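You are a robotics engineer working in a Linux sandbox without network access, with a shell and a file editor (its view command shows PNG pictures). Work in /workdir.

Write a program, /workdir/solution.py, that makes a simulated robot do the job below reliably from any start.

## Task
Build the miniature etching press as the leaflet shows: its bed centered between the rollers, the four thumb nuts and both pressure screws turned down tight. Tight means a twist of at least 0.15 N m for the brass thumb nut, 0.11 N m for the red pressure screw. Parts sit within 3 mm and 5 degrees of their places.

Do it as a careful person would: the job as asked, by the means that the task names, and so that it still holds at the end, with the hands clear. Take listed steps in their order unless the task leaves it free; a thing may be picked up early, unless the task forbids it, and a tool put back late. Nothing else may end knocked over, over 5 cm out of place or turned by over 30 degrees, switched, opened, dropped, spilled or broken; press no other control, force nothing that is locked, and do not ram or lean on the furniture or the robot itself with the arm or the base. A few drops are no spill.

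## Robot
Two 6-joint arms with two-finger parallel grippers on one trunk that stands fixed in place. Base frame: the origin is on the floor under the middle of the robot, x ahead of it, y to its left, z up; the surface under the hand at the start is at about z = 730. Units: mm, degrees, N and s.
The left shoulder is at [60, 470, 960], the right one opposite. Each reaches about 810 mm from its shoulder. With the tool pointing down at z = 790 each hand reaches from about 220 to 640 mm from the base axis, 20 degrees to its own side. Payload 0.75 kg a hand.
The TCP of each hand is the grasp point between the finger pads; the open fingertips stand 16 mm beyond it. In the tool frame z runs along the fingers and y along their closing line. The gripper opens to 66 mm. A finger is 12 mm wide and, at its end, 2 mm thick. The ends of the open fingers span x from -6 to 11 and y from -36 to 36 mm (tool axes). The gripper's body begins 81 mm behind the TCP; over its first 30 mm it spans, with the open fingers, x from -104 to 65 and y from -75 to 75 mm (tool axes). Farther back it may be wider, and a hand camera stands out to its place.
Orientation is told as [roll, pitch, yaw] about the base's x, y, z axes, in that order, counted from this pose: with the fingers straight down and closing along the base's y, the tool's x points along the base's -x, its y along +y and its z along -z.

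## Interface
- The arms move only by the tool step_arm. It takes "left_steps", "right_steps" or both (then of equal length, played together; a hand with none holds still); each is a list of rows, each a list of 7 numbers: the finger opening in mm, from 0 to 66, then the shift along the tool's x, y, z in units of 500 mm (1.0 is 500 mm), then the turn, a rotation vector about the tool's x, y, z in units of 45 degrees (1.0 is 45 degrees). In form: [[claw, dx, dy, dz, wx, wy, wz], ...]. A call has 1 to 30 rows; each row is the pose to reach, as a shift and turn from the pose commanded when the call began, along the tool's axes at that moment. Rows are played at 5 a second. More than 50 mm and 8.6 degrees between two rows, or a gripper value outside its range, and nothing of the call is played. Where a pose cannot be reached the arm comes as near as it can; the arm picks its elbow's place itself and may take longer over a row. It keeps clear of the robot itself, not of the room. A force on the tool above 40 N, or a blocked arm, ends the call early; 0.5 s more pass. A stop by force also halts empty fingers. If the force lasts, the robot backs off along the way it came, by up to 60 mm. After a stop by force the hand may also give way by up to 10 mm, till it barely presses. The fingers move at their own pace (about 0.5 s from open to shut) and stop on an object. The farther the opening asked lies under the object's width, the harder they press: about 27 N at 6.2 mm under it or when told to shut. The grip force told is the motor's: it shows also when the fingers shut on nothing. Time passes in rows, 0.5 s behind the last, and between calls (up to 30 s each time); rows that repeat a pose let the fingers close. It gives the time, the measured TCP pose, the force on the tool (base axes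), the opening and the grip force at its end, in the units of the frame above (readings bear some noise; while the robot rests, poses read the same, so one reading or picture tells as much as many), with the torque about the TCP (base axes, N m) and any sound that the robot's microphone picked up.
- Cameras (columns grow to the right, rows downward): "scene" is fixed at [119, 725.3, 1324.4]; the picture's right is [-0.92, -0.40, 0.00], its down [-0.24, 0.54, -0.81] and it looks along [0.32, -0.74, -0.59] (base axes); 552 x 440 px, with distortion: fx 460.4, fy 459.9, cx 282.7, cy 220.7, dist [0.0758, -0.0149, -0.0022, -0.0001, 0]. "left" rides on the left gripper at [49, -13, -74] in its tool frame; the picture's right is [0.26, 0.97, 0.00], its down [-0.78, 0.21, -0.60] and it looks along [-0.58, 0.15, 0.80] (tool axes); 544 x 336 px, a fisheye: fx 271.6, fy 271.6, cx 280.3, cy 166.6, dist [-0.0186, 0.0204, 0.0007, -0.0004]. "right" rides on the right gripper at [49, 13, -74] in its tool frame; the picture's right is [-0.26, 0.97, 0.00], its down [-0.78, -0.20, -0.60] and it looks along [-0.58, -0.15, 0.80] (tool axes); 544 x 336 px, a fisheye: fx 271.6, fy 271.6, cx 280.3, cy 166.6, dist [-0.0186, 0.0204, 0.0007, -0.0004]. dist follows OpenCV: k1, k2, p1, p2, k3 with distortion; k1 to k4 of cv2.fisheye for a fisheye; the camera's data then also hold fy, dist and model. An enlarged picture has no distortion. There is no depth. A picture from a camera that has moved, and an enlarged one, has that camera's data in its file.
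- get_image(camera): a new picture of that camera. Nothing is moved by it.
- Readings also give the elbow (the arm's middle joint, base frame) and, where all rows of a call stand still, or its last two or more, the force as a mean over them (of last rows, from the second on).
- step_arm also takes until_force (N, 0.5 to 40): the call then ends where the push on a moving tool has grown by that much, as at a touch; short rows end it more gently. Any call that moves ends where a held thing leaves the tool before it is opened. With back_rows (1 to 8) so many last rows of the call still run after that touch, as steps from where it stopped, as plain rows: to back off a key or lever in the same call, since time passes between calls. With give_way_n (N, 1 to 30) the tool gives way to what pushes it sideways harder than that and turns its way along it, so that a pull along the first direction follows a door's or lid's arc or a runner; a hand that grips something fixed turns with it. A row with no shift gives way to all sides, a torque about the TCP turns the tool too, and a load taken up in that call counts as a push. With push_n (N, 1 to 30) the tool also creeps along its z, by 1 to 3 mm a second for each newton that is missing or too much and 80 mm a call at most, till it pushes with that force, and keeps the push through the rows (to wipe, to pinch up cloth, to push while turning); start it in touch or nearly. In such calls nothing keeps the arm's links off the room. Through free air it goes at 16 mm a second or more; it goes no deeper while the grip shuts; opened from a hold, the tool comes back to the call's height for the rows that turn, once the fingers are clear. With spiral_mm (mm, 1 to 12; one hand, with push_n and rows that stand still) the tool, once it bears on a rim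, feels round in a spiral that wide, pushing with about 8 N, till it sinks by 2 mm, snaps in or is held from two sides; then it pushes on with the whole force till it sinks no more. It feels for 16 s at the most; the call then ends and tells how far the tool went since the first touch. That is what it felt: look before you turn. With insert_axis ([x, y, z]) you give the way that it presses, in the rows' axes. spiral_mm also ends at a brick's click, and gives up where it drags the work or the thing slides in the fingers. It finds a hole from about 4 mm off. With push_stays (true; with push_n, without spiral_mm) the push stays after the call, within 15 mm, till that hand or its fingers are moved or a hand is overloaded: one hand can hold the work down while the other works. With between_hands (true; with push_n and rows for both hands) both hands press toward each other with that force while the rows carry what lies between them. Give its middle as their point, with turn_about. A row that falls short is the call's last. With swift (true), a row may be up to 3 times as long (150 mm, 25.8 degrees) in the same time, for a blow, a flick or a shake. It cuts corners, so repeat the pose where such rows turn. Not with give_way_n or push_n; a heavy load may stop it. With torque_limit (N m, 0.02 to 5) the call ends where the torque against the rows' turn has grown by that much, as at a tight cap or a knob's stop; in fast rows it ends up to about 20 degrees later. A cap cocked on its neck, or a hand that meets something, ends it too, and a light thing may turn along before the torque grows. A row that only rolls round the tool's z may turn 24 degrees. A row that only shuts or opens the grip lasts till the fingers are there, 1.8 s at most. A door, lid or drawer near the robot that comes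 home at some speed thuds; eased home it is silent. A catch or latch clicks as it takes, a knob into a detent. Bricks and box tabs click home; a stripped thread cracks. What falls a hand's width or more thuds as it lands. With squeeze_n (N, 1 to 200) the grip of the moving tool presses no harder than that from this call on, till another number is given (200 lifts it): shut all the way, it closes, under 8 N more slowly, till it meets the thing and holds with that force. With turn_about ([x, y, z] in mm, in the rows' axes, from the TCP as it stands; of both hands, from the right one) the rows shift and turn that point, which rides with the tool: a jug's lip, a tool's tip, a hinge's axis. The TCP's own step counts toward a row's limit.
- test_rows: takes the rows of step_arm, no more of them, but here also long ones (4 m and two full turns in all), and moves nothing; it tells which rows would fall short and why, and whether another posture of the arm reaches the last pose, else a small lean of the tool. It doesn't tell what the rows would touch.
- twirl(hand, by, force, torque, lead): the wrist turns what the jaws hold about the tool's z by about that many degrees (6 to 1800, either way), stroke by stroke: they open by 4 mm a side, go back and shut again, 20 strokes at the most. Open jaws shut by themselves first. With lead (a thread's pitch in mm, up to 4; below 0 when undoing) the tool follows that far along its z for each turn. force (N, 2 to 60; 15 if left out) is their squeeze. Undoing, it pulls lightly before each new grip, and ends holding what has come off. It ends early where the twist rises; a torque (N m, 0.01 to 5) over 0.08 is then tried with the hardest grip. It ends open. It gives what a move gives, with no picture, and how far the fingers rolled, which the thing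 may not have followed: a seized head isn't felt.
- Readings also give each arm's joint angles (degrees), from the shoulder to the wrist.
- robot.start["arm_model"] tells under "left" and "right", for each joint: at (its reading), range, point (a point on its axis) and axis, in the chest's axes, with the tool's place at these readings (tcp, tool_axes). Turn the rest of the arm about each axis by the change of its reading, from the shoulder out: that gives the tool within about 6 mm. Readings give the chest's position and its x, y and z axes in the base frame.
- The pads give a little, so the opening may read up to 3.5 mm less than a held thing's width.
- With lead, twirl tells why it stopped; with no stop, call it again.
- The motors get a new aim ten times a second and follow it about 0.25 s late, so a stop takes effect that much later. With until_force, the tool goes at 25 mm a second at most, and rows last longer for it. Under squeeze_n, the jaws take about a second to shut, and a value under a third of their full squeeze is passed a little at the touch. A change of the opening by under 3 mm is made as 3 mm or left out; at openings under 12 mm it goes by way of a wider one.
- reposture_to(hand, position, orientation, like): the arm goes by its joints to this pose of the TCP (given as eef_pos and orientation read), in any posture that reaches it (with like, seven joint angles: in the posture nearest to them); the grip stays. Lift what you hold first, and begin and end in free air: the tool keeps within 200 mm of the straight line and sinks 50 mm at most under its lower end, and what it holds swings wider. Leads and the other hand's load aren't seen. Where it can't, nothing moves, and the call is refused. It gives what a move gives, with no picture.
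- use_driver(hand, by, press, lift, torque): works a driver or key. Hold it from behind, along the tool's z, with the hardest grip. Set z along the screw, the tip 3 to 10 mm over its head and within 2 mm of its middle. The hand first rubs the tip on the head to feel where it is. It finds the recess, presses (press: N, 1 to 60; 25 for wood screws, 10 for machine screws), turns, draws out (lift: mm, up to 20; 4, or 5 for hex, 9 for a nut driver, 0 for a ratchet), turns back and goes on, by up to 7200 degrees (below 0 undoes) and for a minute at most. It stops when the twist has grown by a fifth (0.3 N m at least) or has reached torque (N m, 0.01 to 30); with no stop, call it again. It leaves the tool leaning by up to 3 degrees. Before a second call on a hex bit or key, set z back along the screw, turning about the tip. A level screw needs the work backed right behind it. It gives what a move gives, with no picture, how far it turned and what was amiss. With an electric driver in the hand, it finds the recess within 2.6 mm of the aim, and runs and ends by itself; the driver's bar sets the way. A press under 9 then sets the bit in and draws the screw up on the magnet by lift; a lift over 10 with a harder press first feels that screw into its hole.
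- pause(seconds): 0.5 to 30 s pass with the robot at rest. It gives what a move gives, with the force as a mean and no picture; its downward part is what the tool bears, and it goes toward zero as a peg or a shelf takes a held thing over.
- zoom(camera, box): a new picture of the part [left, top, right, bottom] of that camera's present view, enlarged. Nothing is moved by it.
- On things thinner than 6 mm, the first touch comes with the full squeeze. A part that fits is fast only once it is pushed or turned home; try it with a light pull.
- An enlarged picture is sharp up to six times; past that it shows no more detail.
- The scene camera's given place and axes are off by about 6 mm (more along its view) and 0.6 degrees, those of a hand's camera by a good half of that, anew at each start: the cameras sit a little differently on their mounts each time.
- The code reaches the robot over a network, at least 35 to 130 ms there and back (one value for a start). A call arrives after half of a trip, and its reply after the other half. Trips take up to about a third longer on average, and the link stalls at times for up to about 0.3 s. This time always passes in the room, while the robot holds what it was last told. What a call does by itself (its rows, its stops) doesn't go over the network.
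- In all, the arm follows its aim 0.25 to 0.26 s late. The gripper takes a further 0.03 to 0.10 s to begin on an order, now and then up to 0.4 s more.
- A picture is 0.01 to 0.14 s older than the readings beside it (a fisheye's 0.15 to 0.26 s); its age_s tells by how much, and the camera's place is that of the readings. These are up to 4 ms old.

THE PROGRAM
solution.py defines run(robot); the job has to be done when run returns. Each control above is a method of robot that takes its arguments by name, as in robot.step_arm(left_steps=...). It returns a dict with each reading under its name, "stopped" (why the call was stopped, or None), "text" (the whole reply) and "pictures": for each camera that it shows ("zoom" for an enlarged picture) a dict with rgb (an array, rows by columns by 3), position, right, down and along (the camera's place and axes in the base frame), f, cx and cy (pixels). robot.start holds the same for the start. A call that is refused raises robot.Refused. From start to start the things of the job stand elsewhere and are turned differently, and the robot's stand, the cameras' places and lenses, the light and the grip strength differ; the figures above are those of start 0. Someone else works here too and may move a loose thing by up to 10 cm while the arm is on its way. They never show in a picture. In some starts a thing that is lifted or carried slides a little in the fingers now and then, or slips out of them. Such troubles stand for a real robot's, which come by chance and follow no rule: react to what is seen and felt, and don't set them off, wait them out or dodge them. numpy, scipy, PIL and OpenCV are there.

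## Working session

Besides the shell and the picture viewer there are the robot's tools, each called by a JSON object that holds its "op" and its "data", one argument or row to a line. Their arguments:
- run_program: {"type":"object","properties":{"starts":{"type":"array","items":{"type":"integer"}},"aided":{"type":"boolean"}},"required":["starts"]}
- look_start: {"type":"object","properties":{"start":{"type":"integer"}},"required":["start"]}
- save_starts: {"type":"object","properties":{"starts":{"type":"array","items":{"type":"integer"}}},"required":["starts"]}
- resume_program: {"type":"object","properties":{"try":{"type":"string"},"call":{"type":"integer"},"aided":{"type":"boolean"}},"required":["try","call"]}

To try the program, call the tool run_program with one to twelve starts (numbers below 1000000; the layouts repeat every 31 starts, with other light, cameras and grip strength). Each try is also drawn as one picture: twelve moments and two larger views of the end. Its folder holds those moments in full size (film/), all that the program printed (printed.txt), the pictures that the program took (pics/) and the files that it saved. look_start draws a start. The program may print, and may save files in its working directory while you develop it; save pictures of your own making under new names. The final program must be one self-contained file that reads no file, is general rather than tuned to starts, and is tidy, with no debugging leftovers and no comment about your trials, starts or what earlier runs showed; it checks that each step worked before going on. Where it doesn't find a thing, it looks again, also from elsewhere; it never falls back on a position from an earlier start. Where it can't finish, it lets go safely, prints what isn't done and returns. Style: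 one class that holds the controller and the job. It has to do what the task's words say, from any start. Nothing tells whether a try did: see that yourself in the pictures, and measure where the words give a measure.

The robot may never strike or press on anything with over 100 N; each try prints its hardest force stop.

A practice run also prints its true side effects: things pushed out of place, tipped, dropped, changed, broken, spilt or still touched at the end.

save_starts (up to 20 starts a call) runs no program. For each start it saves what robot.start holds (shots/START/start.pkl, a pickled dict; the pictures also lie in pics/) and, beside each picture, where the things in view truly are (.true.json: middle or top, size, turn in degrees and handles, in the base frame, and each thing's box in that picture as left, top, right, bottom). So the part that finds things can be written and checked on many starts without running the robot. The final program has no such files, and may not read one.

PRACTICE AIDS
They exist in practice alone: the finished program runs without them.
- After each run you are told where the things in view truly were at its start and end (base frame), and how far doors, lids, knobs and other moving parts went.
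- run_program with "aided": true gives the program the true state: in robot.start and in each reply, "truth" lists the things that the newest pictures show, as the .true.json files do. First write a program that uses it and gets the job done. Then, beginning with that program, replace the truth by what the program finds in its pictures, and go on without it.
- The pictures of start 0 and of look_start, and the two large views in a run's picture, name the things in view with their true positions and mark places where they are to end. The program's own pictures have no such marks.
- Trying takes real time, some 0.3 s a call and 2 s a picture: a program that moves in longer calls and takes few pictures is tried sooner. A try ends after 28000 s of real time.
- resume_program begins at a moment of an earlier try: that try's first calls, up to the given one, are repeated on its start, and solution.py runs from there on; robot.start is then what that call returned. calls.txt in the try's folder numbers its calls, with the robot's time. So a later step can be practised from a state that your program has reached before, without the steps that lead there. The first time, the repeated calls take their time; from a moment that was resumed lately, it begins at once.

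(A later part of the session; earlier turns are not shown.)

```bash
cd /workdir && cat src/c_vis.py src/d_core.py
```

```text
# ---------------------------------------------------------------- pictures (points are in the camera's axes)

def make_view(picture):
    told = shift(*picture['position'])
    told[:3, :3] = Rotation.from_matrix(np.array([picture[k] for k in ('right', 'down', 'along')]).T).as_matrix()
    rgb = np.ascontiguousarray(picture['rgb'])
    r, g, b = np.moveaxis(np.log(cv2.GaussianBlur(rgb.astype(np.float32), (0, 0), .8) + 14), 2, 0)
    return Record(rgb=rgb, told=told, size=np.array(rgb.shape[1::-1]), tone=np.dstack([(r + g + b) / 3, 1.2 * (r - g), .9 * (b - g)]),
                  f=np.array([picture['f'], picture.get('fy', picture['f'])]), centre=np.array([picture['cx'], picture['cy']]),
                  fisheye=np.r_[picture['dist'][::-1], 1] if picture.get('model') == 'fisheye' else None, responses={})


def project(view, points):
    p = np.atleast_2d(points)
    if view.fisheye is None:
        return p[:, :2] / np.maximum(p[:, 2:], 1.) * view.f + view.centre
    r = np.hypot(p[:, 0], p[:, 1]) + 1e-9
    t = np.arctan2(r, p[:, 2])
    return p[:, :2] * (t * np.polyval(view.fisheye, t * t) / r)[:, None] * view.f + view.centre


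def rays(view, pixels):
    xy = (np.atleast_2d(pixels) - view.centre) / view.f
    if view.fisheye is None:
        return unit(np.c_[xy, np.ones(len(xy))])
    t = bent = np.linalg.norm(xy, axis=1, keepdims=True) + 1e-9
    for _ in range(5):
        t = bent / np.polyval(view.fisheye, t * t)
    return np.c_[xy / bent * np.sin(t), np.cos(t)]


def inside(view, pixels, margin=3):
    return ((pixels >= margin) & (pixels <= view.size - 1 - margin)).all(-1)


def visible(view, shape, pose, blockers, spacing=6.):
    """The edge points that the picture should show, their directions, and what share they are of the unhindered view."""
    eye = inv(pose)[:3, 3]
    step = float(2 ** (np.round(2 * np.log2(spacing * norm(pose[:3, 3]) / view.f[0])) / 2))
    points, ways = edges(shape, step, eye)
    facing = (np.abs((ways * unit(eye - points)).sum(1)) < .97) & ~hides(shape, points, eye, -.12)
    seen = apply(pose, points)
    keep = facing & inside(view, project(view, seen)) & (seen[:, 2] > 15)
    for other, place, grow in blockers:
        back = inv(place)
        keep[keep] = ~hides(other, apply(back, seen[keep]), back[:3, 3], grow)
    return points[keep], ways[keep], keep.sum() / (facing.sum() + 1)


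def normals_at(view, pose, points, ways):
    pixels = project(view, apply(pose, points))
    along = unit(project(view, apply(pose, points + .2 * ways)) - pixels)
    return pixels, np.c_[-along[:, 1], along[:, 0]]


def match(view, pixels, normals, reach):
    """For each edge point: how far along its normal the likeliest colour step lies, and how clear that step is."""
    offsets = np.arange(-np.ceil(reach) - 2, np.ceil(reach) + 2.1)
    profile = 0
    for side in (-1.5, 0, 1.5):
        at = (pixels[:, None] + normals[:, None] * offsets[:, None] + side * normals[:, None, ::-1] * [1, -1]).astype(np.float32)
        profile = profile + cv2.remap(view.tone, at[..., 0], at[..., 1], cv2.INTER_LINEAR, borderMode=cv2.BORDER_REPLICATE) / 3
    slope = np.linalg.norm(profile[:, 2:] - profile[:, :-2], axis=2) / 2
    left, mid, right = slope[:, :-2], slope[:, 1:-1], slope[:, 2:]
    peak = (mid >= left) & (mid > right) & (mid > .012)
    offset = np.where(peak, offsets[2:-2] + .5 * (left - right) / np.minimum(left - 2 * mid + right, -1e-9), 0)
    trust = peak * np.minimum(mid / .07, 1) * (1 + np.minimum(mid, .3))
    best = np.argmax(trust / (1 + (offset / (.4 * reach)) ** 2), axis=1)
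    return offset[np.arange(len(best)), best], trust[np.arange(len(best)), best]


def stiffness(slack, pose=np.eye(4)):
    """The weight of a prior, in the axes of a thing at pose, that is off by slack (shifts, then turns) in outer axes."""
    axes = np.kron(np.eye(2), pose[:3, :3])
    return axes.T @ np.diag(1 / np.array(slack, float) ** 2) @ axes


def fit(view, shape, pose, blockers, stiff, reaches, prior=None):
    """Refines a pose on the picture's edges, looking as many pixels to either side as reaches gives for each round."""
    prior, information = pose if prior is None else prior, stiff
    for turn, reach in enumerate(reaches):
        if turn % 2 == 0:
            points, ways, whole = visible(view, shape, pose, blockers)
        if len(points) < 12:
            return Record(pose=pose, score=0., points=points, whole=whole, information=information)
        pixels, normals = normals_at(view, pose, points, ways)
        offset, trust = match(view, pixels, normals, reach)
        goal = (pixels * normals).sum(1) + offset
        for _ in range(3):
            place, *nudged = ((project(view, apply(pose @ n, points)) * normals).sum(1) for n in [np.eye(4), *NUDGES])
            jacobian = (np.array(nudged) - place).T / .01
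            weight = .3 * trust / (1 + ((goal - place) / (.35 * reach)) ** 2) ** 2 * (2 / reach) ** 2
            information = jacobian.T @ (weight[:, None] * jacobian) + stiff
            pull = jacobian.T @ (weight * (goal - place)) - stiff @ untwist(inv(prior) @ pose)
            pose = pose @ twist(np.linalg.solve(information, pull))
    offset, trust = match(view, *normals_at(view, pose, points, ways), 3)
    score = float(np.mean(np.minimum(trust * 2, 1) * np.exp(-(offset / 2) ** 2)))
    return Record(pose=pose, score=score, points=points, whole=whole, information=information)


def responses(view, blur):
    """For eight edge directions: how near each pixel lies to such an edge."""
    if blur not in view.responses:
        gx, gy = (cv2.Sobel(view.tone, cv2.CV_32F, *d, scale=1 / 8) for d in ((1, 0), (0, 1)))
        xx, xy, yy = (gx * gx).sum(2), (gx * gy).sum(2), (gy * gy).sum(2)
        power = xx + yy + 1e-9
        strength = np.clip((np.sqrt(power) - .012) / .05, 0, 1)
        maps = []
        for k in range(8):
            c, s = np.cos(k * np.pi / 8), np.sin(k * np.pi / 8)
            layer = (strength * ((c * c * xx + 2 * c * s * xy + s * s * yy) / power) ** 6).astype(np.float32)
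            maps.append(cv2.GaussianBlur(cv2.dilate(layer, np.ones((blur | 1,) * 2, np.uint8)), (0, 0), .6 * blur))
        view.responses[blur] = np.array(maps)
    return view.responses[blur]


def search(view, shape, poses, blockers, radius, blur=5, keep=3):
    """The best of the poses, each shifted across the line of sight by up to radius pixels."""
    maps = np.pad(responses(view, blur), ((0, 0), (radius, radius), (radius, radius)))
    stride = max(1, blur * 3 // 4)
    grid = np.arange(-(radius // stride), radius // stride + 1) * stride
    found = []
    for pose in poses:
        points, ways, _ = visible(view, shape, pose, blockers, spacing=10.)
        if len(points) < 10:
            continue
        pixels, normals = normals_at(view, pose, points, ways)
        way = np.round(np.arctan2(normals[:, 1], normals[:, 0]) * 8 / np.pi).astype(int) % 8
        u, v = (np.round(pixels).astype(int) + radius).T
        score = maps[way[:, None, None], v[:, None, None] + grid[:, None], u[:, None, None] + grid].mean(0)
        dv, du = np.unravel_index(score.argmax(), score.shape)
        a, b = rays(view, [pixels.mean(0), pixels.mean(0) + [grid[du], grid[dv]]])
        found.append((score.max(), shift(*(b - a) * np.linalg.norm(apply(pose, points), axis=1).mean()) @ pose))
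    return [pose for _, pose in sorted(found, key=lambda f: -f[0])[:keep]]


def colours(view, table):
    """A mask for each colour of the job, told from the table's own colour in this camera."""
    red, blue = view.tone[..., 1] - table[0], view.tone[..., 2] - table[1]
    glare = (view.tone[..., 0] > 5.25) & (red > .06) & (red < .3) & (blue < 0)
    return {'table': (np.hypot(red, blue) < .065) & (view.tone[..., 0] > 3.9),
            'blue': (red < -.12) & (blue > .1),
            'brass': (blue < -.17) & (blue < -.85 * red) | glare,
            'wood': (red > .17) & (blue < -.3 * red) & (blue > -.85 * red) | glare,
            'orange': (red > .33) & (red < .85) & (blue > -.4 * red),
            'red': (red > .75) & (blue > -.3 * red),
            'grey': (np.hypot(red - .11, blue - .07) < .075) & (red + blue > .08)}


def share_on(mask, view, pose, points):
    """The share of a shape's points that fall on the mask."""
    u, v = np.clip(project(view, apply(pose, points)).round(), 0, view.size - 1).astype(int).T
    return mask[v, u].sum() / (len(points) + 1e-9)


def ground_points(view, camera, height=TABLE):
    """Where each pixel's ray meets the level at that height."""
    v, u = np.mgrid[:view.size[1], :view.size[0]]
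    ways = rays(view, np.c_[u.ravel(), v.ravel()]) @ camera[:3, :3].T
    points = camera[:3, 3] + ways * ((height - camera[2, 3]) / np.minimum(ways[:, 2:], -.05))
    return points.reshape(*u.shape, 3)


def silhouette(view, shape, pose):
    mask = np.zeros(view.size[::-1], np.uint8)
    for corners in shape.hulls:
        points = apply(pose, corners)
        if points[:, 2].min() > 5:
            cv2.fillConvexPoly(mask, cv2.convexHull(project(view, points).round().astype(np.int32)), 1)
    return mask > 0


def grown(mask, pixels):
    return cv2.dilate(mask.astype(np.uint8), cv2.getStructuringElement(cv2.MORPH_ELLIPSE, (2 * pixels + 1,) * 2)) > 0


# ---------------------------------------------------------------- the robot and the job

EYES = {'left': twist([48.8, -13.3, -73.8, -31.1, -24., 72.45]), 'right': twist([48.5, 11.7, -74.4, -25.6, -33.4, 100.8])}
DROOP = np.array([0, .5, .3, 0, .6, 0])
REACH, EASY = 594., 574.
CLEAR = TABLE + 150.
TOW_END = 312.
CELL, MAP_CORNER, MAP_SIZE = 4., np.array([120., -600.]), (180, 300)


def cells_of(points):
    return ((points[..., :2] - MAP_CORNER) / CELL).astype(int)


class PressBuilder:
    """The controller for both arms, and the job."""

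    def __init__(self, robot):
        self.robot, self.reading = robot, robot.start
        self.left, self.right = self.arms = [
            Record(name=name, side=side, slots=slots, eye=EYES[name], opening=66., held=None, grip=None,
                   span=0., goal=None, droop=DROOP, command=None, lens=make_view(robot.start['pictures'][name]), table=None)
            for name, side, slots in (('left', 1, slice(0, 6)), ('right', -1, slice(6, 12)))]
        # What the joints' readings are off by, for both arms, then the frame's x, y and turn.
        self.belief = np.zeros(15)
        self.doubt = np.diag(np.r_[[2, 2, 2, 3.5, 3.5, 3.5] * 2, 50, 50, 20] ** 2)
        self.things, self.frame, self.middle, self.last_places = [], None, None, {}
        self.bare = np.zeros(MAP_SIZE, bool)

    # ------------------------------------------------------------ readings and motion

    def call(self, control, **arguments):
        reply = getattr(self.robot, control)(**arguments)
        if 'left_eef_pos' in reply:
            for arm in self.arms:
                key = arm.name + '_joint angles'
                moved = np.abs(np.subtract(reply[key], self.reading[key])).max()
                self.doubt[arm.slots, arm.slots] += np.eye(6) * min(.002 * moved, .1)
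            self.reading = reply
        return reply

    def read_joints(self, arm):
        pose = shift(*self.reading[arm.name + '_eef_pos'])
        pose[:3, :3] = Rotation.from_euler('xyz', self.reading[arm.name + '_orientation'], degrees=True).as_matrix()
        return inverse(arm.side, pose @ DOWN)

    def tool(self, arm):
        """Where the tool truly is."""
        return forward(arm.side, self.read_joints(arm) + self.belief[arm.slots])

    def camera(self, arm):
        return self.tool(arm) @ arm.eye

    def width(self, arm):
        return self.reading[arm.name + '_gripper_width']

    def reaches(self, arm, pose, limit=REACH):
        joints = inverse(arm.side, pose) - self.belief[arm.slots]
        return norm(wrist(arm.side, pose)) < limit and (joints > JOINT_LOW).all() and (joints < JOINT_HIGH).all()

    def drawn_in(self, arm, pose):
        """The pose, moved level toward the shoulder as far as it takes to be in reach."""
        x, y, z = wrist(arm.side, pose)
        over = np.hypot(x, y) - np.sqrt((REACH + 2) ** 2 - z * z)
        return shift(*unit([-x, -y]) * max(over, 0)) @ pose

    def aim(self, arm, pose):
        """The command that brings the tool to this true pose."""
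        return forward(arm.side, inverse(arm.side, pose) - self.belief[arm.slots] - arm.droop)

    def learn_droop(self, arm, share=1.):
        arm.droop = arm.droop + share * (self.read_joints(arm) - inverse(arm.side, arm.command) - arm.droop)

    def follow(self, arm, command, reply):
        """Keeps track of the command; after a move that ended early the robot holds the pose that it has reached."""
        arm.command, shortfalls = command, re.findall(r'short by ([\d.]+) mm', reply['text'])
        if reply['stopped'] or shortfalls and float(shortfalls[-1]) > 8:
            arm.command, arm.droop = forward(arm.side, self.read_joints(arm) - DROOP), DROOP
        if reply['stopped'] or shortfalls:
            raise RuntimeError(reply['stopped'] or 'a pose was out of reach')

    def play(self, arm, commands, **options):
        """Sends one row for each command."""
        for first in range(0, len(commands), 20):
            chunk = commands[first:first + 20]
            rows = [[float(arm.opening), *(untwist(inv(arm.command) @ c) / [500, 500, 500, 45, 45, 45]).tolist()] for c in chunk]
            self.follow(arm, chunk[-1], self.call('step_arm', **{arm.name + '_steps': rows}, **options))

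    def glide(self, arm, poses, pace=12., rest=1, **options):
        """Moves along straight lines through true poses, by `pace` mm a row."""
        commands = [arm.command]
        for goal in (self.aim(arm, pose) for pose in poses):
            start = commands[-1]
            way = untwist(inv(start) @ goal)
            count = int(max(norm(way[:3]) / pace, norm(way[3:]) / 6)) + 1
            commands += [blend(start, goal, (k + 1) / count) for k in range(count)]
        self.play(arm, commands[1:] + commands[-1:] * rest, **options)

    def reposture(self, arm, pose):
        """Goes to a true pose by the joints; this also makes the commanded pose known again."""
        command = self.aim(arm, pose)
        reply = self.call('reposture_to', hand=arm.name, position=command[:3, 3].tolist(),
                          orientation=Rotation.from_matrix((command @ DOWN)[:3, :3]).as_euler('xyz', degrees=True).tolist(),
                          like=np.insert(inverse(arm.side, command), 2, 0).tolist())
        self.follow(arm, command, reply)

    def lowest(self, arm, pose):
        points = np.r_[hand_shape(66).corners, apply(arm.grip, arm.held.kind.shape.corners) if arm.held else np.zeros((0, 3))]
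        return apply(pose, points)[:, 2].min()

    def travel(self, arm, pose):
        other = self.right if arm is self.left else self.left
        if self.tool(other)[1, 3] * other.side < 380:
            self.park(other)
        self.swing(arm, pose)

    def swing(self, arm, pose, level=CLEAR):
        """Goes up, across and down to a pose."""
        arm.droop = DROOP
        ends = [self.tool(arm), pose]
        for extra in range(0, 100, 10):
            start, goal = (self.drawn_in(arm, shift(z=max(0, level + extra - self.lowest(arm, p))) @ p) for p in ends)
            way = np.linspace(inverse(arm.side, start), inverse(arm.side, goal), 9)
            if min(self.lowest(arm, forward(arm.side, q)) for q in way) > level - 8:
                break
        if start[2, 3] > ends[0][2, 3] + 8:
            self.glide(arm, [self.drawn_in(arm, placed(ends[0], [*ends[0][:2, 3], start[2, 3]]))], 30, 0)
        self.reposture(arm, goal)
        self.glide(arm, [pose], 25)

    def park(self, arm):
        self.swing(arm, shift(330, 450 * arm.side, TABLE + 230) @ DOWN)

    def set_opening(self, arm, opening, **options):
        arm.opening = opening
        self.play(arm, [arm.command], **options)

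    def hop(self, arm, pose, rise=30., share=1.):
        """Comes down on a pose from above, always the same way, so that the joints' friction repeats and can be learnt."""
        out = unit([*wrist(arm.side, pose)[:2], 0])
        above = self.drawn_in(arm, shift(z=rise) @ pose)
        aside = shift(*(15 * UP + 8 * np.cross(UP, out) - 12 * out)) @ above
        if not self.is_free(arm, aside, self.width(arm), arm.held):
            aside = shift(z=15) @ above
        self.glide(arm, [above, self.drawn_in(arm, aside), above, pose], 8)
        self.learn_droop(arm, share)

    def sink(self, arm, depth, press=5.):
        """Goes straight down by depth, asking for at most `press` mm more; returns how far short it stays."""
        level, asked, short = self.tool(arm)[2, 3] - depth, 0., depth
        while short > .6 and asked < depth + press - .5 and asked - (depth - short) < press + 2:
            step = min(max(short, 1.5), depth + press - asked, 15)
            count = int(step / 3) + 1
            self.play(arm, [shift(z=-step * (k + 1) / count) @ arm.command for k in range(count)])
            asked, short = asked + step, self.tool(arm)[2, 3] - level
        return short

    def rise(self, arm, height):
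        self.glide(arm, [self.drawn_in(arm, shift(z=height) @ self.tool(arm))], 10, 0)
```

```bash
cd /workdir && cat src/e_look.py
```

```text
    # ------------------------------------------------------------ looking

    def zoom(self, arm, point, radius):
        """An enlarged picture of what lies within radius of a point given in the camera's axes."""
        u, v = project(arm.lens, point)[0]
        half = np.clip(272 * radius / norm(point), 36, 166)
        u, v = np.clip(u, half, 543 - half), np.clip(v, half, 335 - half)
        box = [int(u - half), int(v - half), int(u + half), int(v + half)]
        return make_view(self.call('zoom', camera=arm.name, box=box)['pictures']['zoom'])

    def zoom_on(self, arm, thing, doubt):
        return self.zoom(arm, apply(inv(self.camera(arm)), thing.pose[:3, 3]), 1.1 * thing.kind.shape.radius + doubt + 4)

    def calibrate_eye(self, arm):
        """Finds how the camera sits on the hand from the fingers in its picture."""
        self.set_opening(arm, 30)
        fingers, nominal = tip_shape(self.width(arm)), inv(EYES[arm.name])
        view = self.zoom(arm, nominal[:3, 3], 45)
        best = max((fit(view, fingers, pose, (), stiffness((5, 5, 5, .35, .35, .35)), (20, 16, 12, 8, 5, 3, 2, 2), nominal)
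                    for pose in search(view, fingers, [nominal @ shift(z=z) for z in (-5, 0, 5)], (), 70, blur=8)),
                   key=lambda found: found.score)
        if best.score > .7:
            arm.eye = inv(best.pose)
        self.set_opening(arm, 66)
        return best.score > .7

    def vantage(self, arm, point, distance, turn=0., lean=0.):
        """A tool pose that shows the point between the open fingers, leaning out as far as the reach asks."""
        across = np.cross(np.subtract(point, shoulder(arm.side)), UP)
        for more in range(0, 80, 3):
            pose = twist([0, 0, 0, *unit(across) * (lean + more)]) @ rot('z', turn) @ DOWN
            pose = placed(pose, point - pose[:3, :3] @ (arm.eye[:3, 3] + distance * unit([-.4, 0, 1])))
            if norm(wrist(arm.side, pose)) < REACH - 10:
                break
        return pose

    def blockers(self, arm, thing):
        """What may hide a thing from the camera, in the camera's axes."""
        back = inv(self.camera(arm))
        found = [(finger_shape(self.width(arm)), inv(arm.eye), .8)]
        for other in self.things:
            if other is arm.held and other is not thing:
                found.append((other.kind.shape, inv(arm.eye) @ arm.grip, .5))
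            elif other is not thing and other.pose is not None and (
                    thing.pose is None or norm(other.pose[:3, 3] - thing.pose[:3, 3]) < 200):
                found.append((other.kind.shape, back @ other.pose, .3))
        return found

    def recognise(self, arm, view, thing, poses, doubt, tilt=2.):
        """The best fit of a thing near one of the poses, which may be off by doubt mm, and how well the colours agree."""
        shape, back, blockers = thing.kind.shape, inv(self.camera(arm)), self.blockers(arm, thing)
        poses = [back @ pose for pose in poses]
        scale = view.f[0] / norm(poses[0][:3, 3])
        wide = doubt > 2 and (len(poses) > 1 or doubt * scale > 12)
        if wide:
            poses = search(view, shape, poses, blockers, int(min(doubt * scale, 200)) + 4, keep=min(len(poses), 5))
        slack = (10, 10, 2 * tilt, tilt, tilt, 15) if doubt > 2 else (doubt, doubt, doubt / 2, tilt, tilt, tilt)
        fits = [fit(view, shape, pose, blockers, stiffness(slack, inv(back) @ pose),
                    (16, 12, 8, 5, 3, 2, 2, 2) if wide else (8, 5, 3, 2, 2, 2)) for pose in poses]
        found = max(fits, key=lambda found: found.score * min(len(found.points) / 40, 1), default=Record(score=0., good=False))
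        if fits:
            masks = colours(view, arm.table)
            found.tint, found.bare = (share_on(mask, view, found.pose, found.points)
                                      for mask in (grown(masks[thing.kind.colour], 4), ~grown(~masks['table'], 3)))
            found.good = found.score > thing.kind.merit - .05 and found.tint >= thing.kind.tint and found.bare < .25 and len(found.points) > 25
        return found

    def absorb(self, arm, found, thing):
        """Corrects the belief about the joints by a fit of a thing whose height and tilt are known."""
        sight = unit(inv(found.pose)[:3, 3]) * norm(found.pose[:3, 3]) * .004
        noise = np.linalg.inv(found.information) + np.diag([.15] * 3 + [.1 if thing is self.frame else 1.5] * 3) ** 2
        noise[:3, :3] += np.outer(sight, sight)
        whiten, root = np.linalg.cholesky(np.linalg.inv(noise)).T, np.linalg.cholesky(self.doubt)
        joints, known = self.read_joints(arm), placed(thing.pose, [0, 0, thing.pose[2, 3]])
        seen = self.camera(arm) @ found.pose
        turn = untwist(seen @ inv(known))[5]

        def unpack(x):
            belief = self.belief + root @ x[:15]
            if thing is self.frame:
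                return belief, shift(*belief[12:14], TABLE) @ rot('z', belief[14])
            return belief, shift(*(seen[:2, 3] + x[15:17])) @ rot('z', turn + x[17]) @ known

        def misfit(x):
            belief, pose = unpack(x)
            camera = forward(arm.side, joints + belief[arm.slots]) @ arm.eye
            return np.r_[whiten @ untwist(inv(camera @ found.pose) @ pose), x[:15], x[15:] / 100]

        solved = least_squares(misfit, np.zeros(18), method='lm')
        self.belief, thing.pose = unpack(solved.x)
        self.doubt = root @ np.linalg.inv(solved.jac.T @ solved.jac)[:15, :15] @ root.T
        self.settle()
        return 2 * solved.cost

    def settle(self):
        """Moves the frame to where it is believed to be, and with it and the roller rest what rides on them."""
        self.frame.pose = shift(*self.belief[12:14], TABLE) @ rot('z', self.belief[14])
        for thing in self.things:
            if thing.host:
                thing.pose = thing.host.pose @ thing.seat

    def loosen_frame(self, mm, degrees):
        self.doubt[12:, 12:] += np.diag([mm, mm, degrees]) ** 2

    def see_frame(self, arm, doubt=10., turns=(0,), tilt=2.):
        view = self.zoom(arm, apply(inv(self.camera(arm)) @ self.frame.pose, [0, 0, 45]), 105 + doubt)
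        found = self.recognise(arm, view, self.frame, [self.frame.pose @ rot('z', t) for t in turns], doubt, tilt)
        if found.score > .6:
            self.absorb(arm, found, self.frame)
        return found.score > .6

    def see(self, arm, thing, doubt=10.):
        """Finds a thing again near where it is believed to rest."""
        if thing is self.frame:
            self.loosen_frame(.5, .3)
            return self.see_frame(arm, doubt)
        if thing.host:
            return self.see(arm, thing.host, doubt) and self.see_seated(arm, thing, 1.)
        found = self.recognise(arm, self.zoom_on(arm, thing, doubt), thing, [thing.pose], max(doubt, 3))
        if found.good:
            self.absorb(arm, found, thing)
        return found.good

    def see_seated(self, arm, thing, doubt):
        found = self.recognise(arm, self.zoom_on(arm, thing, doubt), thing, [thing.pose], doubt, doubt / 2)
        if found.good and thing.host is self.frame:
            thing.pose = self.camera(arm) @ found.pose
            thing.seat = inv(self.frame.pose) @ thing.pose
        return found.good

    def see_held(self, arm, doubt=1.):
        """Measures how the held part sits in the fingers."""
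        shape, back, arm.held.pose = arm.held.kind.shape, inv(arm.eye), self.tool(arm) @ arm.grip
        view = self.zoom(arm, apply(back, arm.grip[:3, 3]), 1.1 * shape.radius + 6)
        blockers, stiff = self.blockers(arm, arm.held), stiffness((3, .7, 3, 2, 8, 3), arm.grip)
        starts = [back @ arm.grip]
        if doubt > 1:
            turned = [back @ shift(z=16) @ rot('y', a) @ shift(z=-16) @ arm.grip for a in range(-20, 21, 5)]
            starts += search(view, shape, turned, blockers, int(doubt * view.f[0] / 105), keep=3)
        found = max((fit(view, shape, pose, blockers, stiff, (12, 8, 5, 3, 2, 2, 2, 2)) for pose in starts),
                    key=lambda found: found.score)
        self.trace_held(arm, view, found)
        if found.score > .5:
            arm.grip = arm.eye @ found.pose
        return found.score > .5

    def overview(self, arm):
        """A whole picture, where each of its pixels meets the table's level, and which of them do so nearby."""
        view, camera = make_view(self.call('get_image', camera=arm.name)['pictures'][arm.name]), self.camera(arm)
        ground = ground_points(view, camera)
        cells = cells_of(ground)
        return view, ground, ((cells > 0) & (cells < MAP_SIZE)).all(2) & (np.linalg.norm(ground - camera[:3, 3], axis=2) < 620)

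    def learn_table(self, arm):
        view, _, near = self.overview(arm)
        arm.table = np.median(view.tone[near & (view.tone[..., 0] > 4.5)][:, 1:], axis=0)

    def patches(self, arm):
        """Patches of colour in a whole picture that no known thing explains, largest first."""
        (view, ground, near), camera = self.overview(arm), self.camera(arm)
        masks = colours(view, arm.table)
        self.bare[tuple(cells_of(ground[near & ~grown(~masks['table'], 1)]).T)] = True
        for thing in self.things:
            body = silhouette(view, thing.kind.shape, inv(camera) @ thing.pose) & near
            if thing is not self.frame and thing.host is not self.frame and body.sum() > 40 and masks['table'][body].mean() > .75:
                self.forget(thing)
        size = np.abs(np.cross(np.gradient(ground, axis=0), np.gradient(ground, axis=1))[..., 2])
        found = []
        covers = [(thing.kind, grown(silhouette(view, thing.kind.shape, inv(camera) @ thing.pose), 3)) for thing in self.things]
        for colour in sorted({kind.colour for kind in KINDS}):
            mask = masks[colour] & near
            for kind, cover in covers:
                if kind is not BLOCK or colour != SCREW.colour:
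                    mask &= ~cover
            mask = cv2.morphologyEx(mask.astype(np.uint8), cv2.MORPH_OPEN, np.ones((2, 2), np.uint8)) > 0
            count, labels = cv2.connectedComponents(grown(mask, 3).astype(np.uint8))
            for label in np.flatnonzero(np.bincount(labels[mask], size[mask], count) > 40):
                patch = (labels == label) & mask
                around = grown(patch, 7) & ~grown(patch, 4)
                if (masks['table'] | masks['wood'])[around].mean() > .4 and patch.sum() > 12:
                    ray = camera[:3, :3] @ rays(view, np.argwhere(patch).mean(0)[::-1])[0]
                    found.append(Record(colour=colour, area=size[patch].sum(), ray=ray,
                                        spot=camera[:3, 3] + ray * (TABLE + 10 - camera[2, 3]) / ray[2]))
        return sorted(found, key=lambda patch: -patch.area)

    def guesses(self, kind, patch, rest):
        """Poses in which a thing of that kind would make this patch of colour."""
        poses = []
        for turn in range(0, 360, 10 if kind.shape.radius < 60 else 5):
            pose = shift(z=TABLE) @ rot('z', turn) @ rest
            if poses and difference(kind, pose, poses[0])[1] < 2:
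                break
            spot = apply(pose, kind.middle)
            poses.append(shift(*(patch.spot + patch.ray * (spot[2] - patch.spot[2]) / patch.ray[2] - spot)) @ pose)
        return poses

    def identify(self, arm, patch, kinds):
        """Looks closely at a patch of colour and adds the thing that makes it, if it is of one of the kinds."""
        trials = [(kind, rest is kind.rests[0], self.guesses(kind, patch, rest)) for kind in kinds for rest in kind.rests
                  if kind.colour == patch.colour and kind.area[0] < patch.area < kind.area[1]]
        if not trials:
            return
        radius = max(kind.shape.radius * (1.7 if kind is WHEEL else 1.1) for kind, _, _ in trials)
        view = self.zoom(arm, apply(inv(self.camera(arm)), patch.spot), radius + 15)
        mask, results = colours(view, arm.table)[patch.colour], []
        for kind, usual, poses in trials:
            thing = a_thing(kind, poses[0])
            found = self.recognise(arm, view, thing, poses, 6 + .3 * kind.shape.radius)
            if found.score:
                body, seen = silhouette(view, kind.shape, found.pose), self.camera(arm) @ found.pose
                thing.pose = min(poses, key=lambda pose: norm(untwist(inv(pose) @ seen)[3:]) + abs(pose[2, 3] - seen[2, 3]))
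                found.inside = (mask & body).sum() / ((mask & grown(body, 20)).sum() + 1)
                results.append((found.good * found.score * found.inside * (1 if usual else .85), found, thing))
        if results:
            merit, found, thing = max(results, key=lambda result: result[0])
            self.trace(arm, view, found, thing, patch)
            if merit > thing.kind.merit and found.whole > .7 and len(found.points) > 40:
                self.admit(arm, found, thing)

    def admit(self, arm, found, thing):
        """Adds a new thing, unless a larger one stands in that place; smaller ones there were seen wrongly."""
        pose = placed(self.camera(arm) @ found.pose, [*(self.camera(arm) @ found.pose)[:2, 3], thing.pose[2, 3]])
        rivals = [other for other in self.things if other.host is not self.frame and {other.kind.name, thing.kind.name} != {SCREW.name, BLOCK.name}
                  and norm((other.pose - pose)[:3, 3]) < 200 and gap(thing.kind.shape, pose, other.kind.shape, other.pose, 1) < -2]
        if all(other.kind.shape.radius < thing.kind.shape.radius for other in rivals):
            for other in rivals:
                self.forget(other)
            self.absorb(arm, found, thing)
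            self.things.append(thing)

    def find_rollers(self, arm, rest):
        """Tries the rollers in each free cradle of their rest."""
        view = self.zoom_on(arm, rest, 10)
        for kind in WHEEL, ROLLER:
            things = [a_thing(kind, cradle, rest) for cradle in CRADLES if kind in self.missing() and not any(
                other.host is rest and other.seat[0, 3] == cradle[0, 3] for other in self.things)]
            fits = [(self.recognise(arm, view, thing, [thing.pose], 1.5, .5), thing) for thing in things]
            fits = [(found.score, thing) for found, thing in fits if found.good and (kind is ROLLER or found.tint > .25)]
            if fits:
                self.things.append(max(fits, key=lambda option: option[0])[1])
            elif things:
                self.last_places.setdefault(kind.name, rest.pose[:2, 3])
                return

    def forget(self, thing):
        gone = [other for other in self.things if other is thing or other.host is thing]
        self.last_places.update({other.kind.name: other.pose[:2, 3] for other in gone})
        self.things = [other for other in self.things if all(other is not one for one in gone)]

    def knows(self, thing):
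        return any(other is thing for other in self.things)

    def missing(self):
        return [kind for kind in KINDS if sum(thing.kind is kind for thing in self.things) < kind.count]

    def table_outline(self):
        """The corners of as much of the table's top as has been seen."""
        bare = cv2.morphologyEx(self.bare.astype(np.uint8), cv2.MORPH_CLOSE, np.ones((3, 3), np.uint8))
        cells = np.argwhere(cv2.morphologyEx(bare, cv2.MORPH_OPEN, np.ones((7, 7), np.uint8)))
        return cv2.convexHull((MAP_CORNER + CELL * (cells + .5)).astype(np.float32))

    def scan(self, arm):
        """Looks for the things that are missing in what the camera now shows."""
        patches, outline = self.patches(arm), self.table_outline()
        for patch in patches:
            if (patch.ray[2] < -.68 and cv2.pointPolygonTest(outline, patch.spot[:2].tolist(), True) > 4
                    and not any(norm(bridge.pose[:3, 3] - patch.spot) < 20 for bridge in self.loose(BRIDGE))):
                self.identify(arm, patch, [kind for kind in self.missing() if kind not in (WHEEL, ROLLER) or kind.name in self.last_places])
        for rest in self.loose(REST) if WHEEL in self.missing() or ROLLER in self.missing() else ():
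            if inside(arm.lens, project(arm.lens, apply(inv(self.camera(arm)), rest.pose[:3, 3])), 50)[0] and self.see(arm, rest):
                self.find_rollers(arm, rest)

    def loose(self, kind):
        return [thing for thing in self.things if thing.kind is kind and thing.host is not self.frame]

    def look_for(self, kind):
        """Looks round the place where a thing was last lost, then everywhere."""
        place = self.last_places.get(kind.name, self.middle)
        arm = self.left if place[1] > 0 else self.right
        for distance, turn in (260, 0), (340, -70), (340, 60):
            if kind in self.missing():
                self.travel(arm, self.vantage(arm, [*place, TABLE], distance, turn * arm.side, -15))
                self.scan(arm)
        if kind in self.missing():
            self.survey()

    def find_frame(self, arm):
        """Looks for the frame in a whole picture."""
        self.things = []
        for patch in self.patches(arm):
            if patch.colour == FRAME.colour and patch.area > FRAME.area[0] / 2:
                pose = self.guesses(FRAME, patch, FRAME.rests[0])[0]
                self.frame = a_thing(FRAME, pose)
                self.belief[12:] = *pose[:2, 3], 0
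                self.loosen_frame(60, 30)
                if self.see_frame(arm, 50, range(-60, 61, 8), 8):
                    self.things, self.middle = [self.frame], self.frame.pose[:2, 3]
                    return True
        self.frame = None
        return False

    def calibrate(self):
        """Finds the frame, and from it how far the readings of both arms are off."""
        for arm in self.arms:
            self.reposture(arm, shift(330, 400 * arm.side, TABLE + 270) @ rot('y', 15) @ DOWN)
        for arm in self.arms:
            self.calibrate_eye(arm)
            for x, y in (270, 70), (270, -20), (340, 150), (400, 40):
                self.travel(arm, shift(x, y * arm.side, TABLE + 260) @ rot('y', 10) @ DOWN)
                self.learn_table(arm)
                if self.see_frame(arm, 70, range(-12, 13, 6), 8) if self.frame else self.find_frame(arm):
                    break
            for turn, lean in (-70, 0), (35, 25), (-25, 0):
                self.travel(arm, self.vantage(arm, apply(self.frame.pose, [0, 0, 40]), 290, turn * arm.side, lean))
                self.see_frame(arm, 30, (-4, 0, 4), 4)

    def survey(self):
        """Looks over the table till every thing is found."""
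        x0, y0 = self.middle
        for turn, distance in (0, 370), (-60, 300), (50, 300):
            for arm in self.arms:
                for x, y in (-170, 30), (-130, 260), (90, 300), (90, 130):
                    if self.missing() or not turn:
                        self.travel(arm, self.vantage(arm, [x0 + x, y0 + y * arm.side, TABLE], distance, turn * arm.side, -15))
                        self.scan(arm)
            if not self.missing():
                return

    def trace(self, *args):
        pass

    def trace_held(self, *args):
        pass
```

```bash
cd /workdir && cat src/f_plan.py src/g_job.py
```

```text
    # ------------------------------------------------------------ choosing grasps

    def strain(self, arm, tool):
        """How awkward a tool pose is for the arm; infinite where it is out of reach."""
        if tool[2, 2] > -.62 or not self.reaches(arm, tool):
            return np.inf
        joints = inverse(arm.side, tool)
        return ((angle(-tool[:3, 2], UP) / 22) ** 2 + max(0., norm(wrist(arm.side, tool)) - 560) / 25
                + (joints[3] / 70) ** 2 + (joints[5] / 160) ** 4)

    def is_free(self, arm, tool, opening, thing, margin=2.5):
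        """Whether the hand can come straight down to this pose without touching anything but the thing."""
        hand = hand_shape(round(opening))
        if apply(tool, hand.corners)[:, 2].min() < TABLE + .5 or gap(hand, self.aim(arm, tool), PLATFORM, np.eye(4), 7) < 6:
            return False
        return all(gap(hand, shift(z=up) @ tool, other.kind.shape, other.pose, margin + 1) > margin
                   for other in self.things if other is not thing and (thing is None or other.host is not thing)
                   and norm(other.pose[:2, 3] - tool[:2, 3]) < 250
                   for up in (0, 20, 45))

    def easiest(self, arm, tools, opening, thing, margin=2.5, bound=np.inf):
        """The least awkward of the tool poses that is free, with its cost."""
        for cost, tool in sorted(((self.strain(arm, tool), tool) for tool in tools), key=lambda option: option[0])[:30]:
            if cost < bound and self.is_free(arm, tool, opening, thing, margin):
                return cost, tool
        return np.inf, None

    def easiest_goal(self, arm, thing, grip, width, goals, bound=np.inf):
        """Of the goals, each a cost and a pose, the one that a thing held like this is best brought to."""
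        best = None
        for extra, goal in goals:
            if extra < bound:
                tools = [goal @ turn @ inv(grip) for turn in thing.kind.alike]
                cost, tool = self.easiest(arm, tools, width + 5, thing, .5, bound - extra)
                if tool is not None:
                    bound, best = extra + cost, tool @ grip
        return (np.inf if best is None else bound), best

    def plan(self, thing, choices, goals):
        """The best way to take a thing so that it can be brought to one of the goals."""
        options, best = [], Record(cost=np.inf)
        for arm, grasp in product(self.arms, choices):
            tools = [thing.pose @ turn @ grasp.tool for turn in thing.kind.alike]
            options.append((grasp.cost + min(self.strain(arm, tool) for tool in tools), arm, grasp, tools))
        for least, arm, grasp, tools in sorted(options, key=lambda option: option[0]):
            if least >= best.cost:
                break
            cost, tool = self.easiest(arm, tools, min(grasp.width + 14, 66), thing)
            if tool is not None:
                cost += grasp.cost
                cost += self.easiest_goal(arm, thing, grasp.grip, grasp.width, goals, best.cost - cost)[0]
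                if cost < best.cost:
                    best = Record(cost=cost, arm=arm, thing=thing, width=grasp.width, tool=inv(thing.pose) @ tool, grip=grasp.grip)
        return best

    def room_for(self, thing):
        """For each cell of the table: how far it is from other things, from unseen ground and from the frame's ways."""
        free = cv2.morphologyEx(self.bare.astype(np.uint8), cv2.MORPH_CLOSE, np.ones((3, 3), np.uint8))
        for other in sorted(self.things, key=lambda other: other is not thing):
            outline = cv2.convexHull(cells_of(apply(other.pose, other.kind.shape.corners))[:, ::-1].astype(np.int32))
            cv2.fillConvexPoly(free, outline, int(other is thing))
        x, y = self.frame.pose[:2, 3]
        (_, low), (far, high) = cells_of(np.array([[0, min(y, -50) - 85], [x + 100, max(y, 45) + 85]]))
        free[:far, low:high] = 0
        return cv2.distanceTransform(free, cv2.DIST_L2, 5) * CELL

    def resting_places(self, thing):
        """Free poses to put a thing aside in, each with a cost: upright, or else lying so that it can be stood up next."""
        kind, goals, room = thing.kind, [], self.room_for(thing)
        if kind is SCREW:
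            goals = [(0., holder.pose @ hole.pose) for holder in self.loose(BLOCK) for hole in self.free_holes(holder, thing)]
        spots = np.array(list(product(range(260, 620, 20), range(-480, 481, 20), [TABLE])))
        away = np.linalg.norm((spots - shoulder(home_side(kind)))[:, :2], axis=1)
        for rest in kind.rests[kind is SCREW:]:
            for turn in range(0, 360, 360 if kind is NUT and rest[2, 2] > .9 else 30) if rest[2, 2] > -.9 else ():
                pose = rot('z', turn) @ rest
                cells = cells_of(spots[:, None] + apply(pose, edges(kind.shape, 16.)[0]))
                free = room[cells[..., 0], cells[..., 1]].min(1)
                costs = np.maximum(np.abs(away - 400) - 65, 0) / 25 + np.maximum(45 - free, 0) / 10 + 1e3 * (free < 16)
                for side in 1, -1:
                    for k in np.argsort(costs + 1e3 * (spots[:, 1] * side < 0))[:3]:
                        if costs[k] < 1e3 and spots[k, 1] * side > 0:
                            awry = abs(wrap(heading(pose[:2, 2]) - heading(shoulder(side) - spots[k])))
                            goals.append((costs[k] + (0 if rest[2, 2] > .9 else 30 + awry / 15), shift(*spots[k]) @ pose))
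        return sorted(goals, key=lambda goal: goal[0])

    def free_holes(self, holder, screw):
        return [hole for hole in HOLES if all(other is screw or norm((holder.pose @ hole.pose - other.pose)[:3, 3]) > 15
                                              for other in self.loose(SCREW))]

    # ------------------------------------------------------------ taking and letting go

    def hover(self, arm, tool, thing):
        """Brings the hand near a grasp, with the thing in view."""
        for back in 70, 55, 40, 25:
            pose = self.drawn_in(arm, shift(z=70 - back) @ tool @ shift(z=-back))
            if self.is_free(arm, pose, arm.opening, thing):
                break
        self.travel(arm, pose)

    def take(self, plan):
        """Grasps a thing as planned, lifts it and measures how it sits in the fingers."""
        arm, thing, before = plan.arm, plan.thing, plan.thing.pose
        arm.opening = min(plan.width + 14, 66)
        self.hover(arm, before @ plan.tool, thing)
        for attempt in range(6):
            if not self.see(arm, thing, 3 if attempt else 18):
                self.forget(thing)
                raise RuntimeError('the %s is not where it was' % thing.kind.name)
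            if not attempt:
                self.scan(arm)
            tool = nearest_alike(thing.kind, thing.pose, before) @ plan.tool
            if not self.is_free(arm, tool, arm.opening, thing, 1.):
                raise RuntimeError('there is no room for the fingers')
            if attempt and norm((tool - self.tool(arm))[:2, 3]) < .9 + .2 * attempt:
                break
            top = apply(thing.pose, thing.kind.shape.corners * [1, thing.kind is not WHEEL, 1])[:, 2].max()
            clear = min(top + 4 - apply(tool, [0, 0, 16])[2], 22)
            self.hop(arm, shift(z=clear) @ tool, share=.6 if attempt else 1.)
        if self.sink(arm, (self.tool(arm) - tool)[2, 3]) > 2.5:
            raise RuntimeError('the fingers met something')
        self.set_opening(arm, 0)
        if abs(self.width(arm) - plan.width + 1) > 3:
            raise RuntimeError('the grasp missed')
        arm.held, arm.span, thing.host = thing, self.width(arm), None
        arm.grip = aligned(nearest_alike(thing.kind, inv(self.tool(arm)) @ thing.pose, plan.grip), plan.grip[1, :3], [0, 1, 0])
        arm.grip[1, 3] = plan.grip[1, 3]
        self.rise(arm, 50)
        self.check_hold(arm, 4)

    def holds(self, arm):
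        return arm.held is not None and abs(self.width(arm) - arm.span) < 4

    def check_hold(self, arm, doubt=1.):
        if not (self.holds(arm) and (self.see_held(arm, doubt) or self.see_held(arm, 12))):
            raise RuntimeError('the part has slipped')

    def let_go(self, arm):
        """Opens the fingers a little and draws them straight up."""
        thing, arm.held = arm.held, None
        thing.pose = self.tool(arm) @ arm.grip
        self.set_opening(arm, min(arm.span + 7, 66))
        self.rise(arm, 50)

    def put_aside(self, arm):
        """Sets the held thing down on a free spot, a screw in its block if it can."""
        thing = arm.held
        _, arm.goal = self.easiest_goal(arm, thing, arm.grip, arm.span, self.resting_places(thing))
        if arm.goal is None:
            raise RuntimeError('there is no place to put the %s' % thing.kind.name)
        if thing.kind is SCREW and arm.goal[2, 2] > .9:
            holder = self.loose(BLOCK)[0]
            self.insert(arm, holder, min(HOLES, key=lambda hole: norm((holder.pose @ hole.pose - arm.goal)[:3, 3])))
        else:
            self.travel(arm, shift(z=60) @ arm.goal @ inv(arm.grip))
            self.check_hold(arm)
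            self.hop(arm, shift(z=8) @ arm.goal @ inv(arm.grip))
            self.sink(arm, (self.tool(arm) @ arm.grip - arm.goal)[2, 3] + 2, 3)
        self.let_go(arm)
        thing.pose = placed(arm.goal, [*thing.pose[:2, 3], arm.goal[2, 3]])
        if not self.see(arm, thing, 8):
            self.forget(thing)

    def plan_relay(self, thing):
        return self.plan(thing, thing.kind.handles or thing.kind.grasps, self.resting_places(thing))

    def relay(self, things):
        """Moves whichever of the things is easiest to a better place."""
        plan = min((self.plan_relay(thing) for thing in things), key=lambda plan: plan.cost)
        if plan.cost == np.inf:
            raise RuntimeError('the %s is out of reach' % things[0].kind.name)
        self.take(plan)
        self.put_aside(plan.arm)

    # ------------------------------------------------------------ bringing the frame into reach

    def stretch(self, frame, seats):
        """How far a wrist must be from its shoulder to work at the seats with the fingers straight down."""
        return max(norm(apply(frame @ seat.pose, [0, 0, seat.entry + HAND + 15]) - shoulder(home_side(seat.kind))) for seat in seats)

    def in_the_way(self, start, way, margin):
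        """The things that the frame would come near on a straight way."""
        poses = [shift(*np.multiply(way, share)) @ start for share in np.linspace(0, 1, int(norm(way) / 40) + 2)]
        return [thing for thing in self.things if thing is not self.frame and thing.host is not self.frame and any(
            gap(FRAME.shape, pose, thing.kind.shape, thing.pose, margin + 1) < margin for pose in poses
            if norm((pose - thing.pose)[:2, 3]) < 130 + thing.kind.shape.radius)]

    def hemmed_in(self, way):
        """The things that would be much harder to take once the frame has gone that way."""
        near = [thing for thing in self.things if thing.kind.handles and not thing.host
                and norm((thing.pose - self.frame.pose)[:2, 3] - way) < 170 + thing.kind.shape.radius]
        costs = []
        for sign in 1, -1:
            self.belief[12:14] += sign * way
            self.settle()
            costs.append([self.plan_relay(thing).cost for thing in near])
        return [thing for thing, then, now in zip(near, *costs) if then > now + 3]

    def station(self, start, seats):
        """How good the best place is that the frame can be shoved to sideways for work at the seats, and that place."""
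        options = [(max(self.stretch(shift(y=way) @ start, seats), EASY) + abs(way) / 20 + 4 * (way != 0), way)
                   for way in [0, *range(-240, -7, 4), *range(8, 241, 4)]]
        for cost, way in sorted(options):
            if way == 0 or all(thing.kind.handles for thing in self.in_the_way(shift(y=np.sign(way) * 8) @ start, (0, way - np.sign(way) * 8), 12)):
                return cost, shift(y=way) @ start

    def nearest_x(self):
        """How near the robot the frame is best brought, without leaving the table."""
        edge = MAP_CORNER[0] + CELL * np.argmax(self.bare.sum(1) > self.bare.sum(1).max() / 3)
        options = []
        for x in {max(x, edge + 62) for x in (TOW_END, 298, 284, 270)}:
            first, pose = self.station(placed(self.frame.pose, [x, self.frame.pose[1, 3], TABLE]), LAID)
            options.append((first + self.station(pose, SCREWED)[0] - x / 2, x))
        return min(min(options)[1], self.frame.pose[0, 3])

    def handle_for(self, way):
        """The arm, its opening and the tool's pose in the frame's axes with which to move the frame along x or y."""
        if way[0]:
            tools = grasps((68.1 if self.frame.pose[0, 3] + way[0] < TOW_END - 1 else -68.1, 0, 32), 26, 90, (0, -10, 10))
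        else:
            side = -np.sign(way[1])
            tools = grasps((0, side * 57, 19), 66, 90, (side * 23, side * 30, side * 40))
        start = self.frame.pose
        ends = start, shift(*way) @ start
        options = [(grasp.cost + sum(self.strain(arm, end @ grasp.tool) for end in ends), arm, grasp) for arm, grasp in product(self.arms, tools)]
        for cost, arm, grasp in sorted(options, key=lambda option: option[0]):
            if (cost < np.inf and self.is_free(arm, start @ grasp.tool, grasp.width, None)
                    and self.is_free(arm, ends[1] @ grasp.tool, grasp.width, self.frame)):
                return arm, grasp.width, grasp.tool
        raise RuntimeError('the frame is out of reach')

    def drive(self, arm, way, lift):
        """Forces the tool along a level line in short steps, steering the soft arm by where it has got to."""
        start, ahead, command = self.tool(arm)[:3, 3], unit([*way, 0]), shift(z=lift) @ arm.command
        for _ in range(int(norm(way) / 10) + 8):
            off = self.tool(arm)[:3, 3] - start
            left = norm(way) - off @ ahead
            if left < 2:
                break
            off -= ahead * (off @ ahead)
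            command = shift(*(ahead * min(max(left, 5), 11) - off * [.6, .6, 0 if lift else .4])) @ command
            self.play(arm, [blend(arm.command, command, .5), command])

    def move_frame(self, way):
        """Tows the frame by a wall, easing its weight, or shoves it sideways with both fingertips."""
        arm, arm.opening, handle = self.handle_for(way)
        towing = way[0] != 0
        self.travel(arm, self.drawn_in(arm, shift(z=110) @ self.frame.pose @ handle))
        self.scan(arm)
        if not self.see(arm, self.frame, 15) or self.in_the_way(self.frame.pose, way, 9):
            raise RuntimeError("the frame's way isn't clear")
        tool = self.frame.pose @ handle
        for share in 1., .6:
            self.hop(arm, shift(z=25) @ tool, 70, share)
        if self.sink(arm, (self.tool(arm) - tool)[2, 3]) > 4:
            raise RuntimeError('the fingers met the frame')
        try:
            if towing:
                self.set_opening(arm, 0)
            self.drive(arm, way + unit(way) * (0 if towing else 4), 17 if towing else 0)
        finally:
            moved, arm.droop = (self.tool(arm) - tool)[:2, 3], DROOP
            self.glide(arm, [shift(*-unit(way) * (0 if towing else 6)) @ self.tool(arm)], 15)
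            if towing:
                self.set_opening(arm, 26)
            self.rise(arm, 115)
            self.belief[12:14] += moved
            self.settle()
            self.loosen_frame(20, 15)
            self.see_frame(arm, 20, range(-24, 25, 6))

    def bring_frame(self, axis, goal):
        """Clears the frame's way and moves it to that x or y."""
        for _ in range(12):
            way = np.eye(2)[axis] * (goal - self.frame.pose[axis, 3])
            if norm(way) < 6 or axis == 0 and way[0] > 0:
                return
            if axis == 0 and goal < TOW_END < self.frame.pose[0, 3] - 20:
                way[0] += TOW_END - goal
            blockers = [thing for thing in self.in_the_way(self.frame.pose, way, 14) if thing.kind.handles]
            blockers = blockers or self.hemmed_in(way)
            if blockers:
                self.relay(blockers)
            else:
                self.move_frame(way)
        raise RuntimeError("the frame didn't come")

    # ------------------------------------------------------------ putting parts in place

    def miss(self, arm, host, seat):
        """How the held part stands to its place."""
        return untwist(inv(self.place_for(arm, host, seat)) @ self.tool(arm) @ arm.grip)

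    def place_for(self, arm, host, seat):
        return nearest_alike(seat.kind, host.pose @ seat.pose, arm.goal)

    def over(self, arm, host, seat, height):
        """The tool's pose with the held part so high over its place."""
        return shift(z=height) @ self.place_for(arm, host, seat) @ inv(arm.grip)

    def insert(self, arm, host, seat):
        """Lines the held part up by sight and lowers it lightly, anew each time it lands on an edge."""
        low = (host.pose @ seat.pose)[2, 3] + seat.entry + seat.kind.shape.corners[:, 2].min()
        rise = max(30., apply(host.pose, host.kind.shape.corners)[:, 2].max() + 3 - low)
        self.travel(arm, self.drawn_in(arm, self.over(arm, host, seat, seat.entry + rise + 10)))
        for attempt in range(20):
            if attempt < 2 or attempt % 3 == 0:
                self.check_hold(arm)
                if not self.see(arm, host, 2 if attempt else 12):
                    raise RuntimeError("the %s can't be seen" % host.kind.name)
            miss = self.miss(arm, host, seat)
            if attempt and norm(miss[:2]) < 1.1 and norm(miss[3:]) < 2:
                for height in max(seat.entry - 4, seat.drop), seat.drop:
                    short = self.sink(arm, self.miss(arm, host, seat)[2] - height, 3)
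                    if short > 1.8:
                        break
                else:
                    return
                self.rise(arm, seat.entry + 10 - self.miss(arm, host, seat)[2])
            self.hop(arm, self.over(arm, host, seat, seat.entry + 3), rise, .5 if attempt else 1.)
        raise RuntimeError("the %s doesn't go in" % seat.kind.name)

    def fetch(self, seat):
        """Takes a part for the seat in hand, after moving it to a handier place if need be."""
        goals = [(0., shift(z=seat.drop) @ self.frame.pose @ seat.pose)]
        for _ in range(6):
            for arm in self.arms:
                if arm.held:
                    _, arm.goal = self.easiest_goal(arm, arm.held, arm.grip, arm.span, goals, 8)
                    if arm.held.kind is seat.kind and arm.goal is not None:
                        return arm
                    self.put_aside(arm)
            if seat.kind in self.missing():
                self.look_for(seat.kind)
            things = [thing for thing in self.things if thing.kind is seat.kind and not thing.done]
            things = [thing for thing in things if thing.host is self.frame] or things
            if not things:
                raise RuntimeError("a %s can't be found" % seat.kind.name)
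            plan = min((self.plan(thing, seat.kind.grasps, goals) for thing in things), key=lambda plan: plan.cost)
            if plan.cost < 6:
                self.take(plan)
            else:
                self.relay(things)
        raise RuntimeError("a %s can't be taken" % seat.kind.name)

    def is_seated(self, arm, thing, seat):
        """Looks at a part in the frame, from other sides too if need be, and tells whether it is in its place."""
        for turn in None, -60, 30, -20:
            if turn is not None:
                self.travel(arm, self.vantage(arm, thing.pose[:3, 3], 230, turn * arm.side))
            thing.seat = nearest_alike(seat.kind, seat.pose, thing.seat)
            if self.see(arm, self.frame, 3 if turn is None else 10) and self.see_seated(arm, thing, 2.):
                off, turned = difference(seat.kind, thing.seat, seat.pose)
                self.note('seated', seat.kind.name, off, turned, untwist(inv(nearest_alike(seat.kind, seat.pose, thing.seat)) @ thing.seat))
                if off < 2.2 and turned < 3:
                    return True
        if not self.see_seated(arm, thing, 15):
            self.forget(thing)
        return False

    def lay(self, seat):
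        """Puts a part in its place and checks that it has stayed there."""
        arm = self.fetch(seat)
        thing = arm.held
        self.insert(arm, self.frame, seat)
        self.let_go(arm)
        thing.host, thing.seat = self.frame, inv(self.frame.pose) @ thing.pose
        thing.done = self.is_seated(arm, thing, seat)
        if not thing.done:
            raise RuntimeError("the %s isn't down in its place" % seat.kind.name)

    # ------------------------------------------------------------ the job

    def recover(self, arm):
        """Gets a hand up and clear after something went wrong; it keeps only a part that it still holds."""
        if arm.held and not self.holds(arm):
            arm.held.pose = self.tool(arm) @ arm.grip
            self.forget(arm.held)
            arm.held = None
        if not arm.held and arm.opening < self.width(arm) + 3:
            self.set_opening(arm, min(self.width(arm) + 8, 66))
        self.rise(arm, max(CLEAR - self.lowest(arm, self.tool(arm)), 0))

    def persist(self, step, *arguments, tries=5):
        """Does a step, anew from a safe state whenever it goes wrong."""
        for attempt in range(tries):
            try:
                for arm in self.arms if attempt else ():
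                    self.recover(arm)
                return step(*arguments)
            except (RuntimeError, self.robot.Refused) as error:
                print('once more:', error)
                trouble = error
        raise RuntimeError(trouble)

    def move_for(self, seats):
        self.bring_frame(1, self.station(self.frame.pose, seats)[1][1, 3])
```

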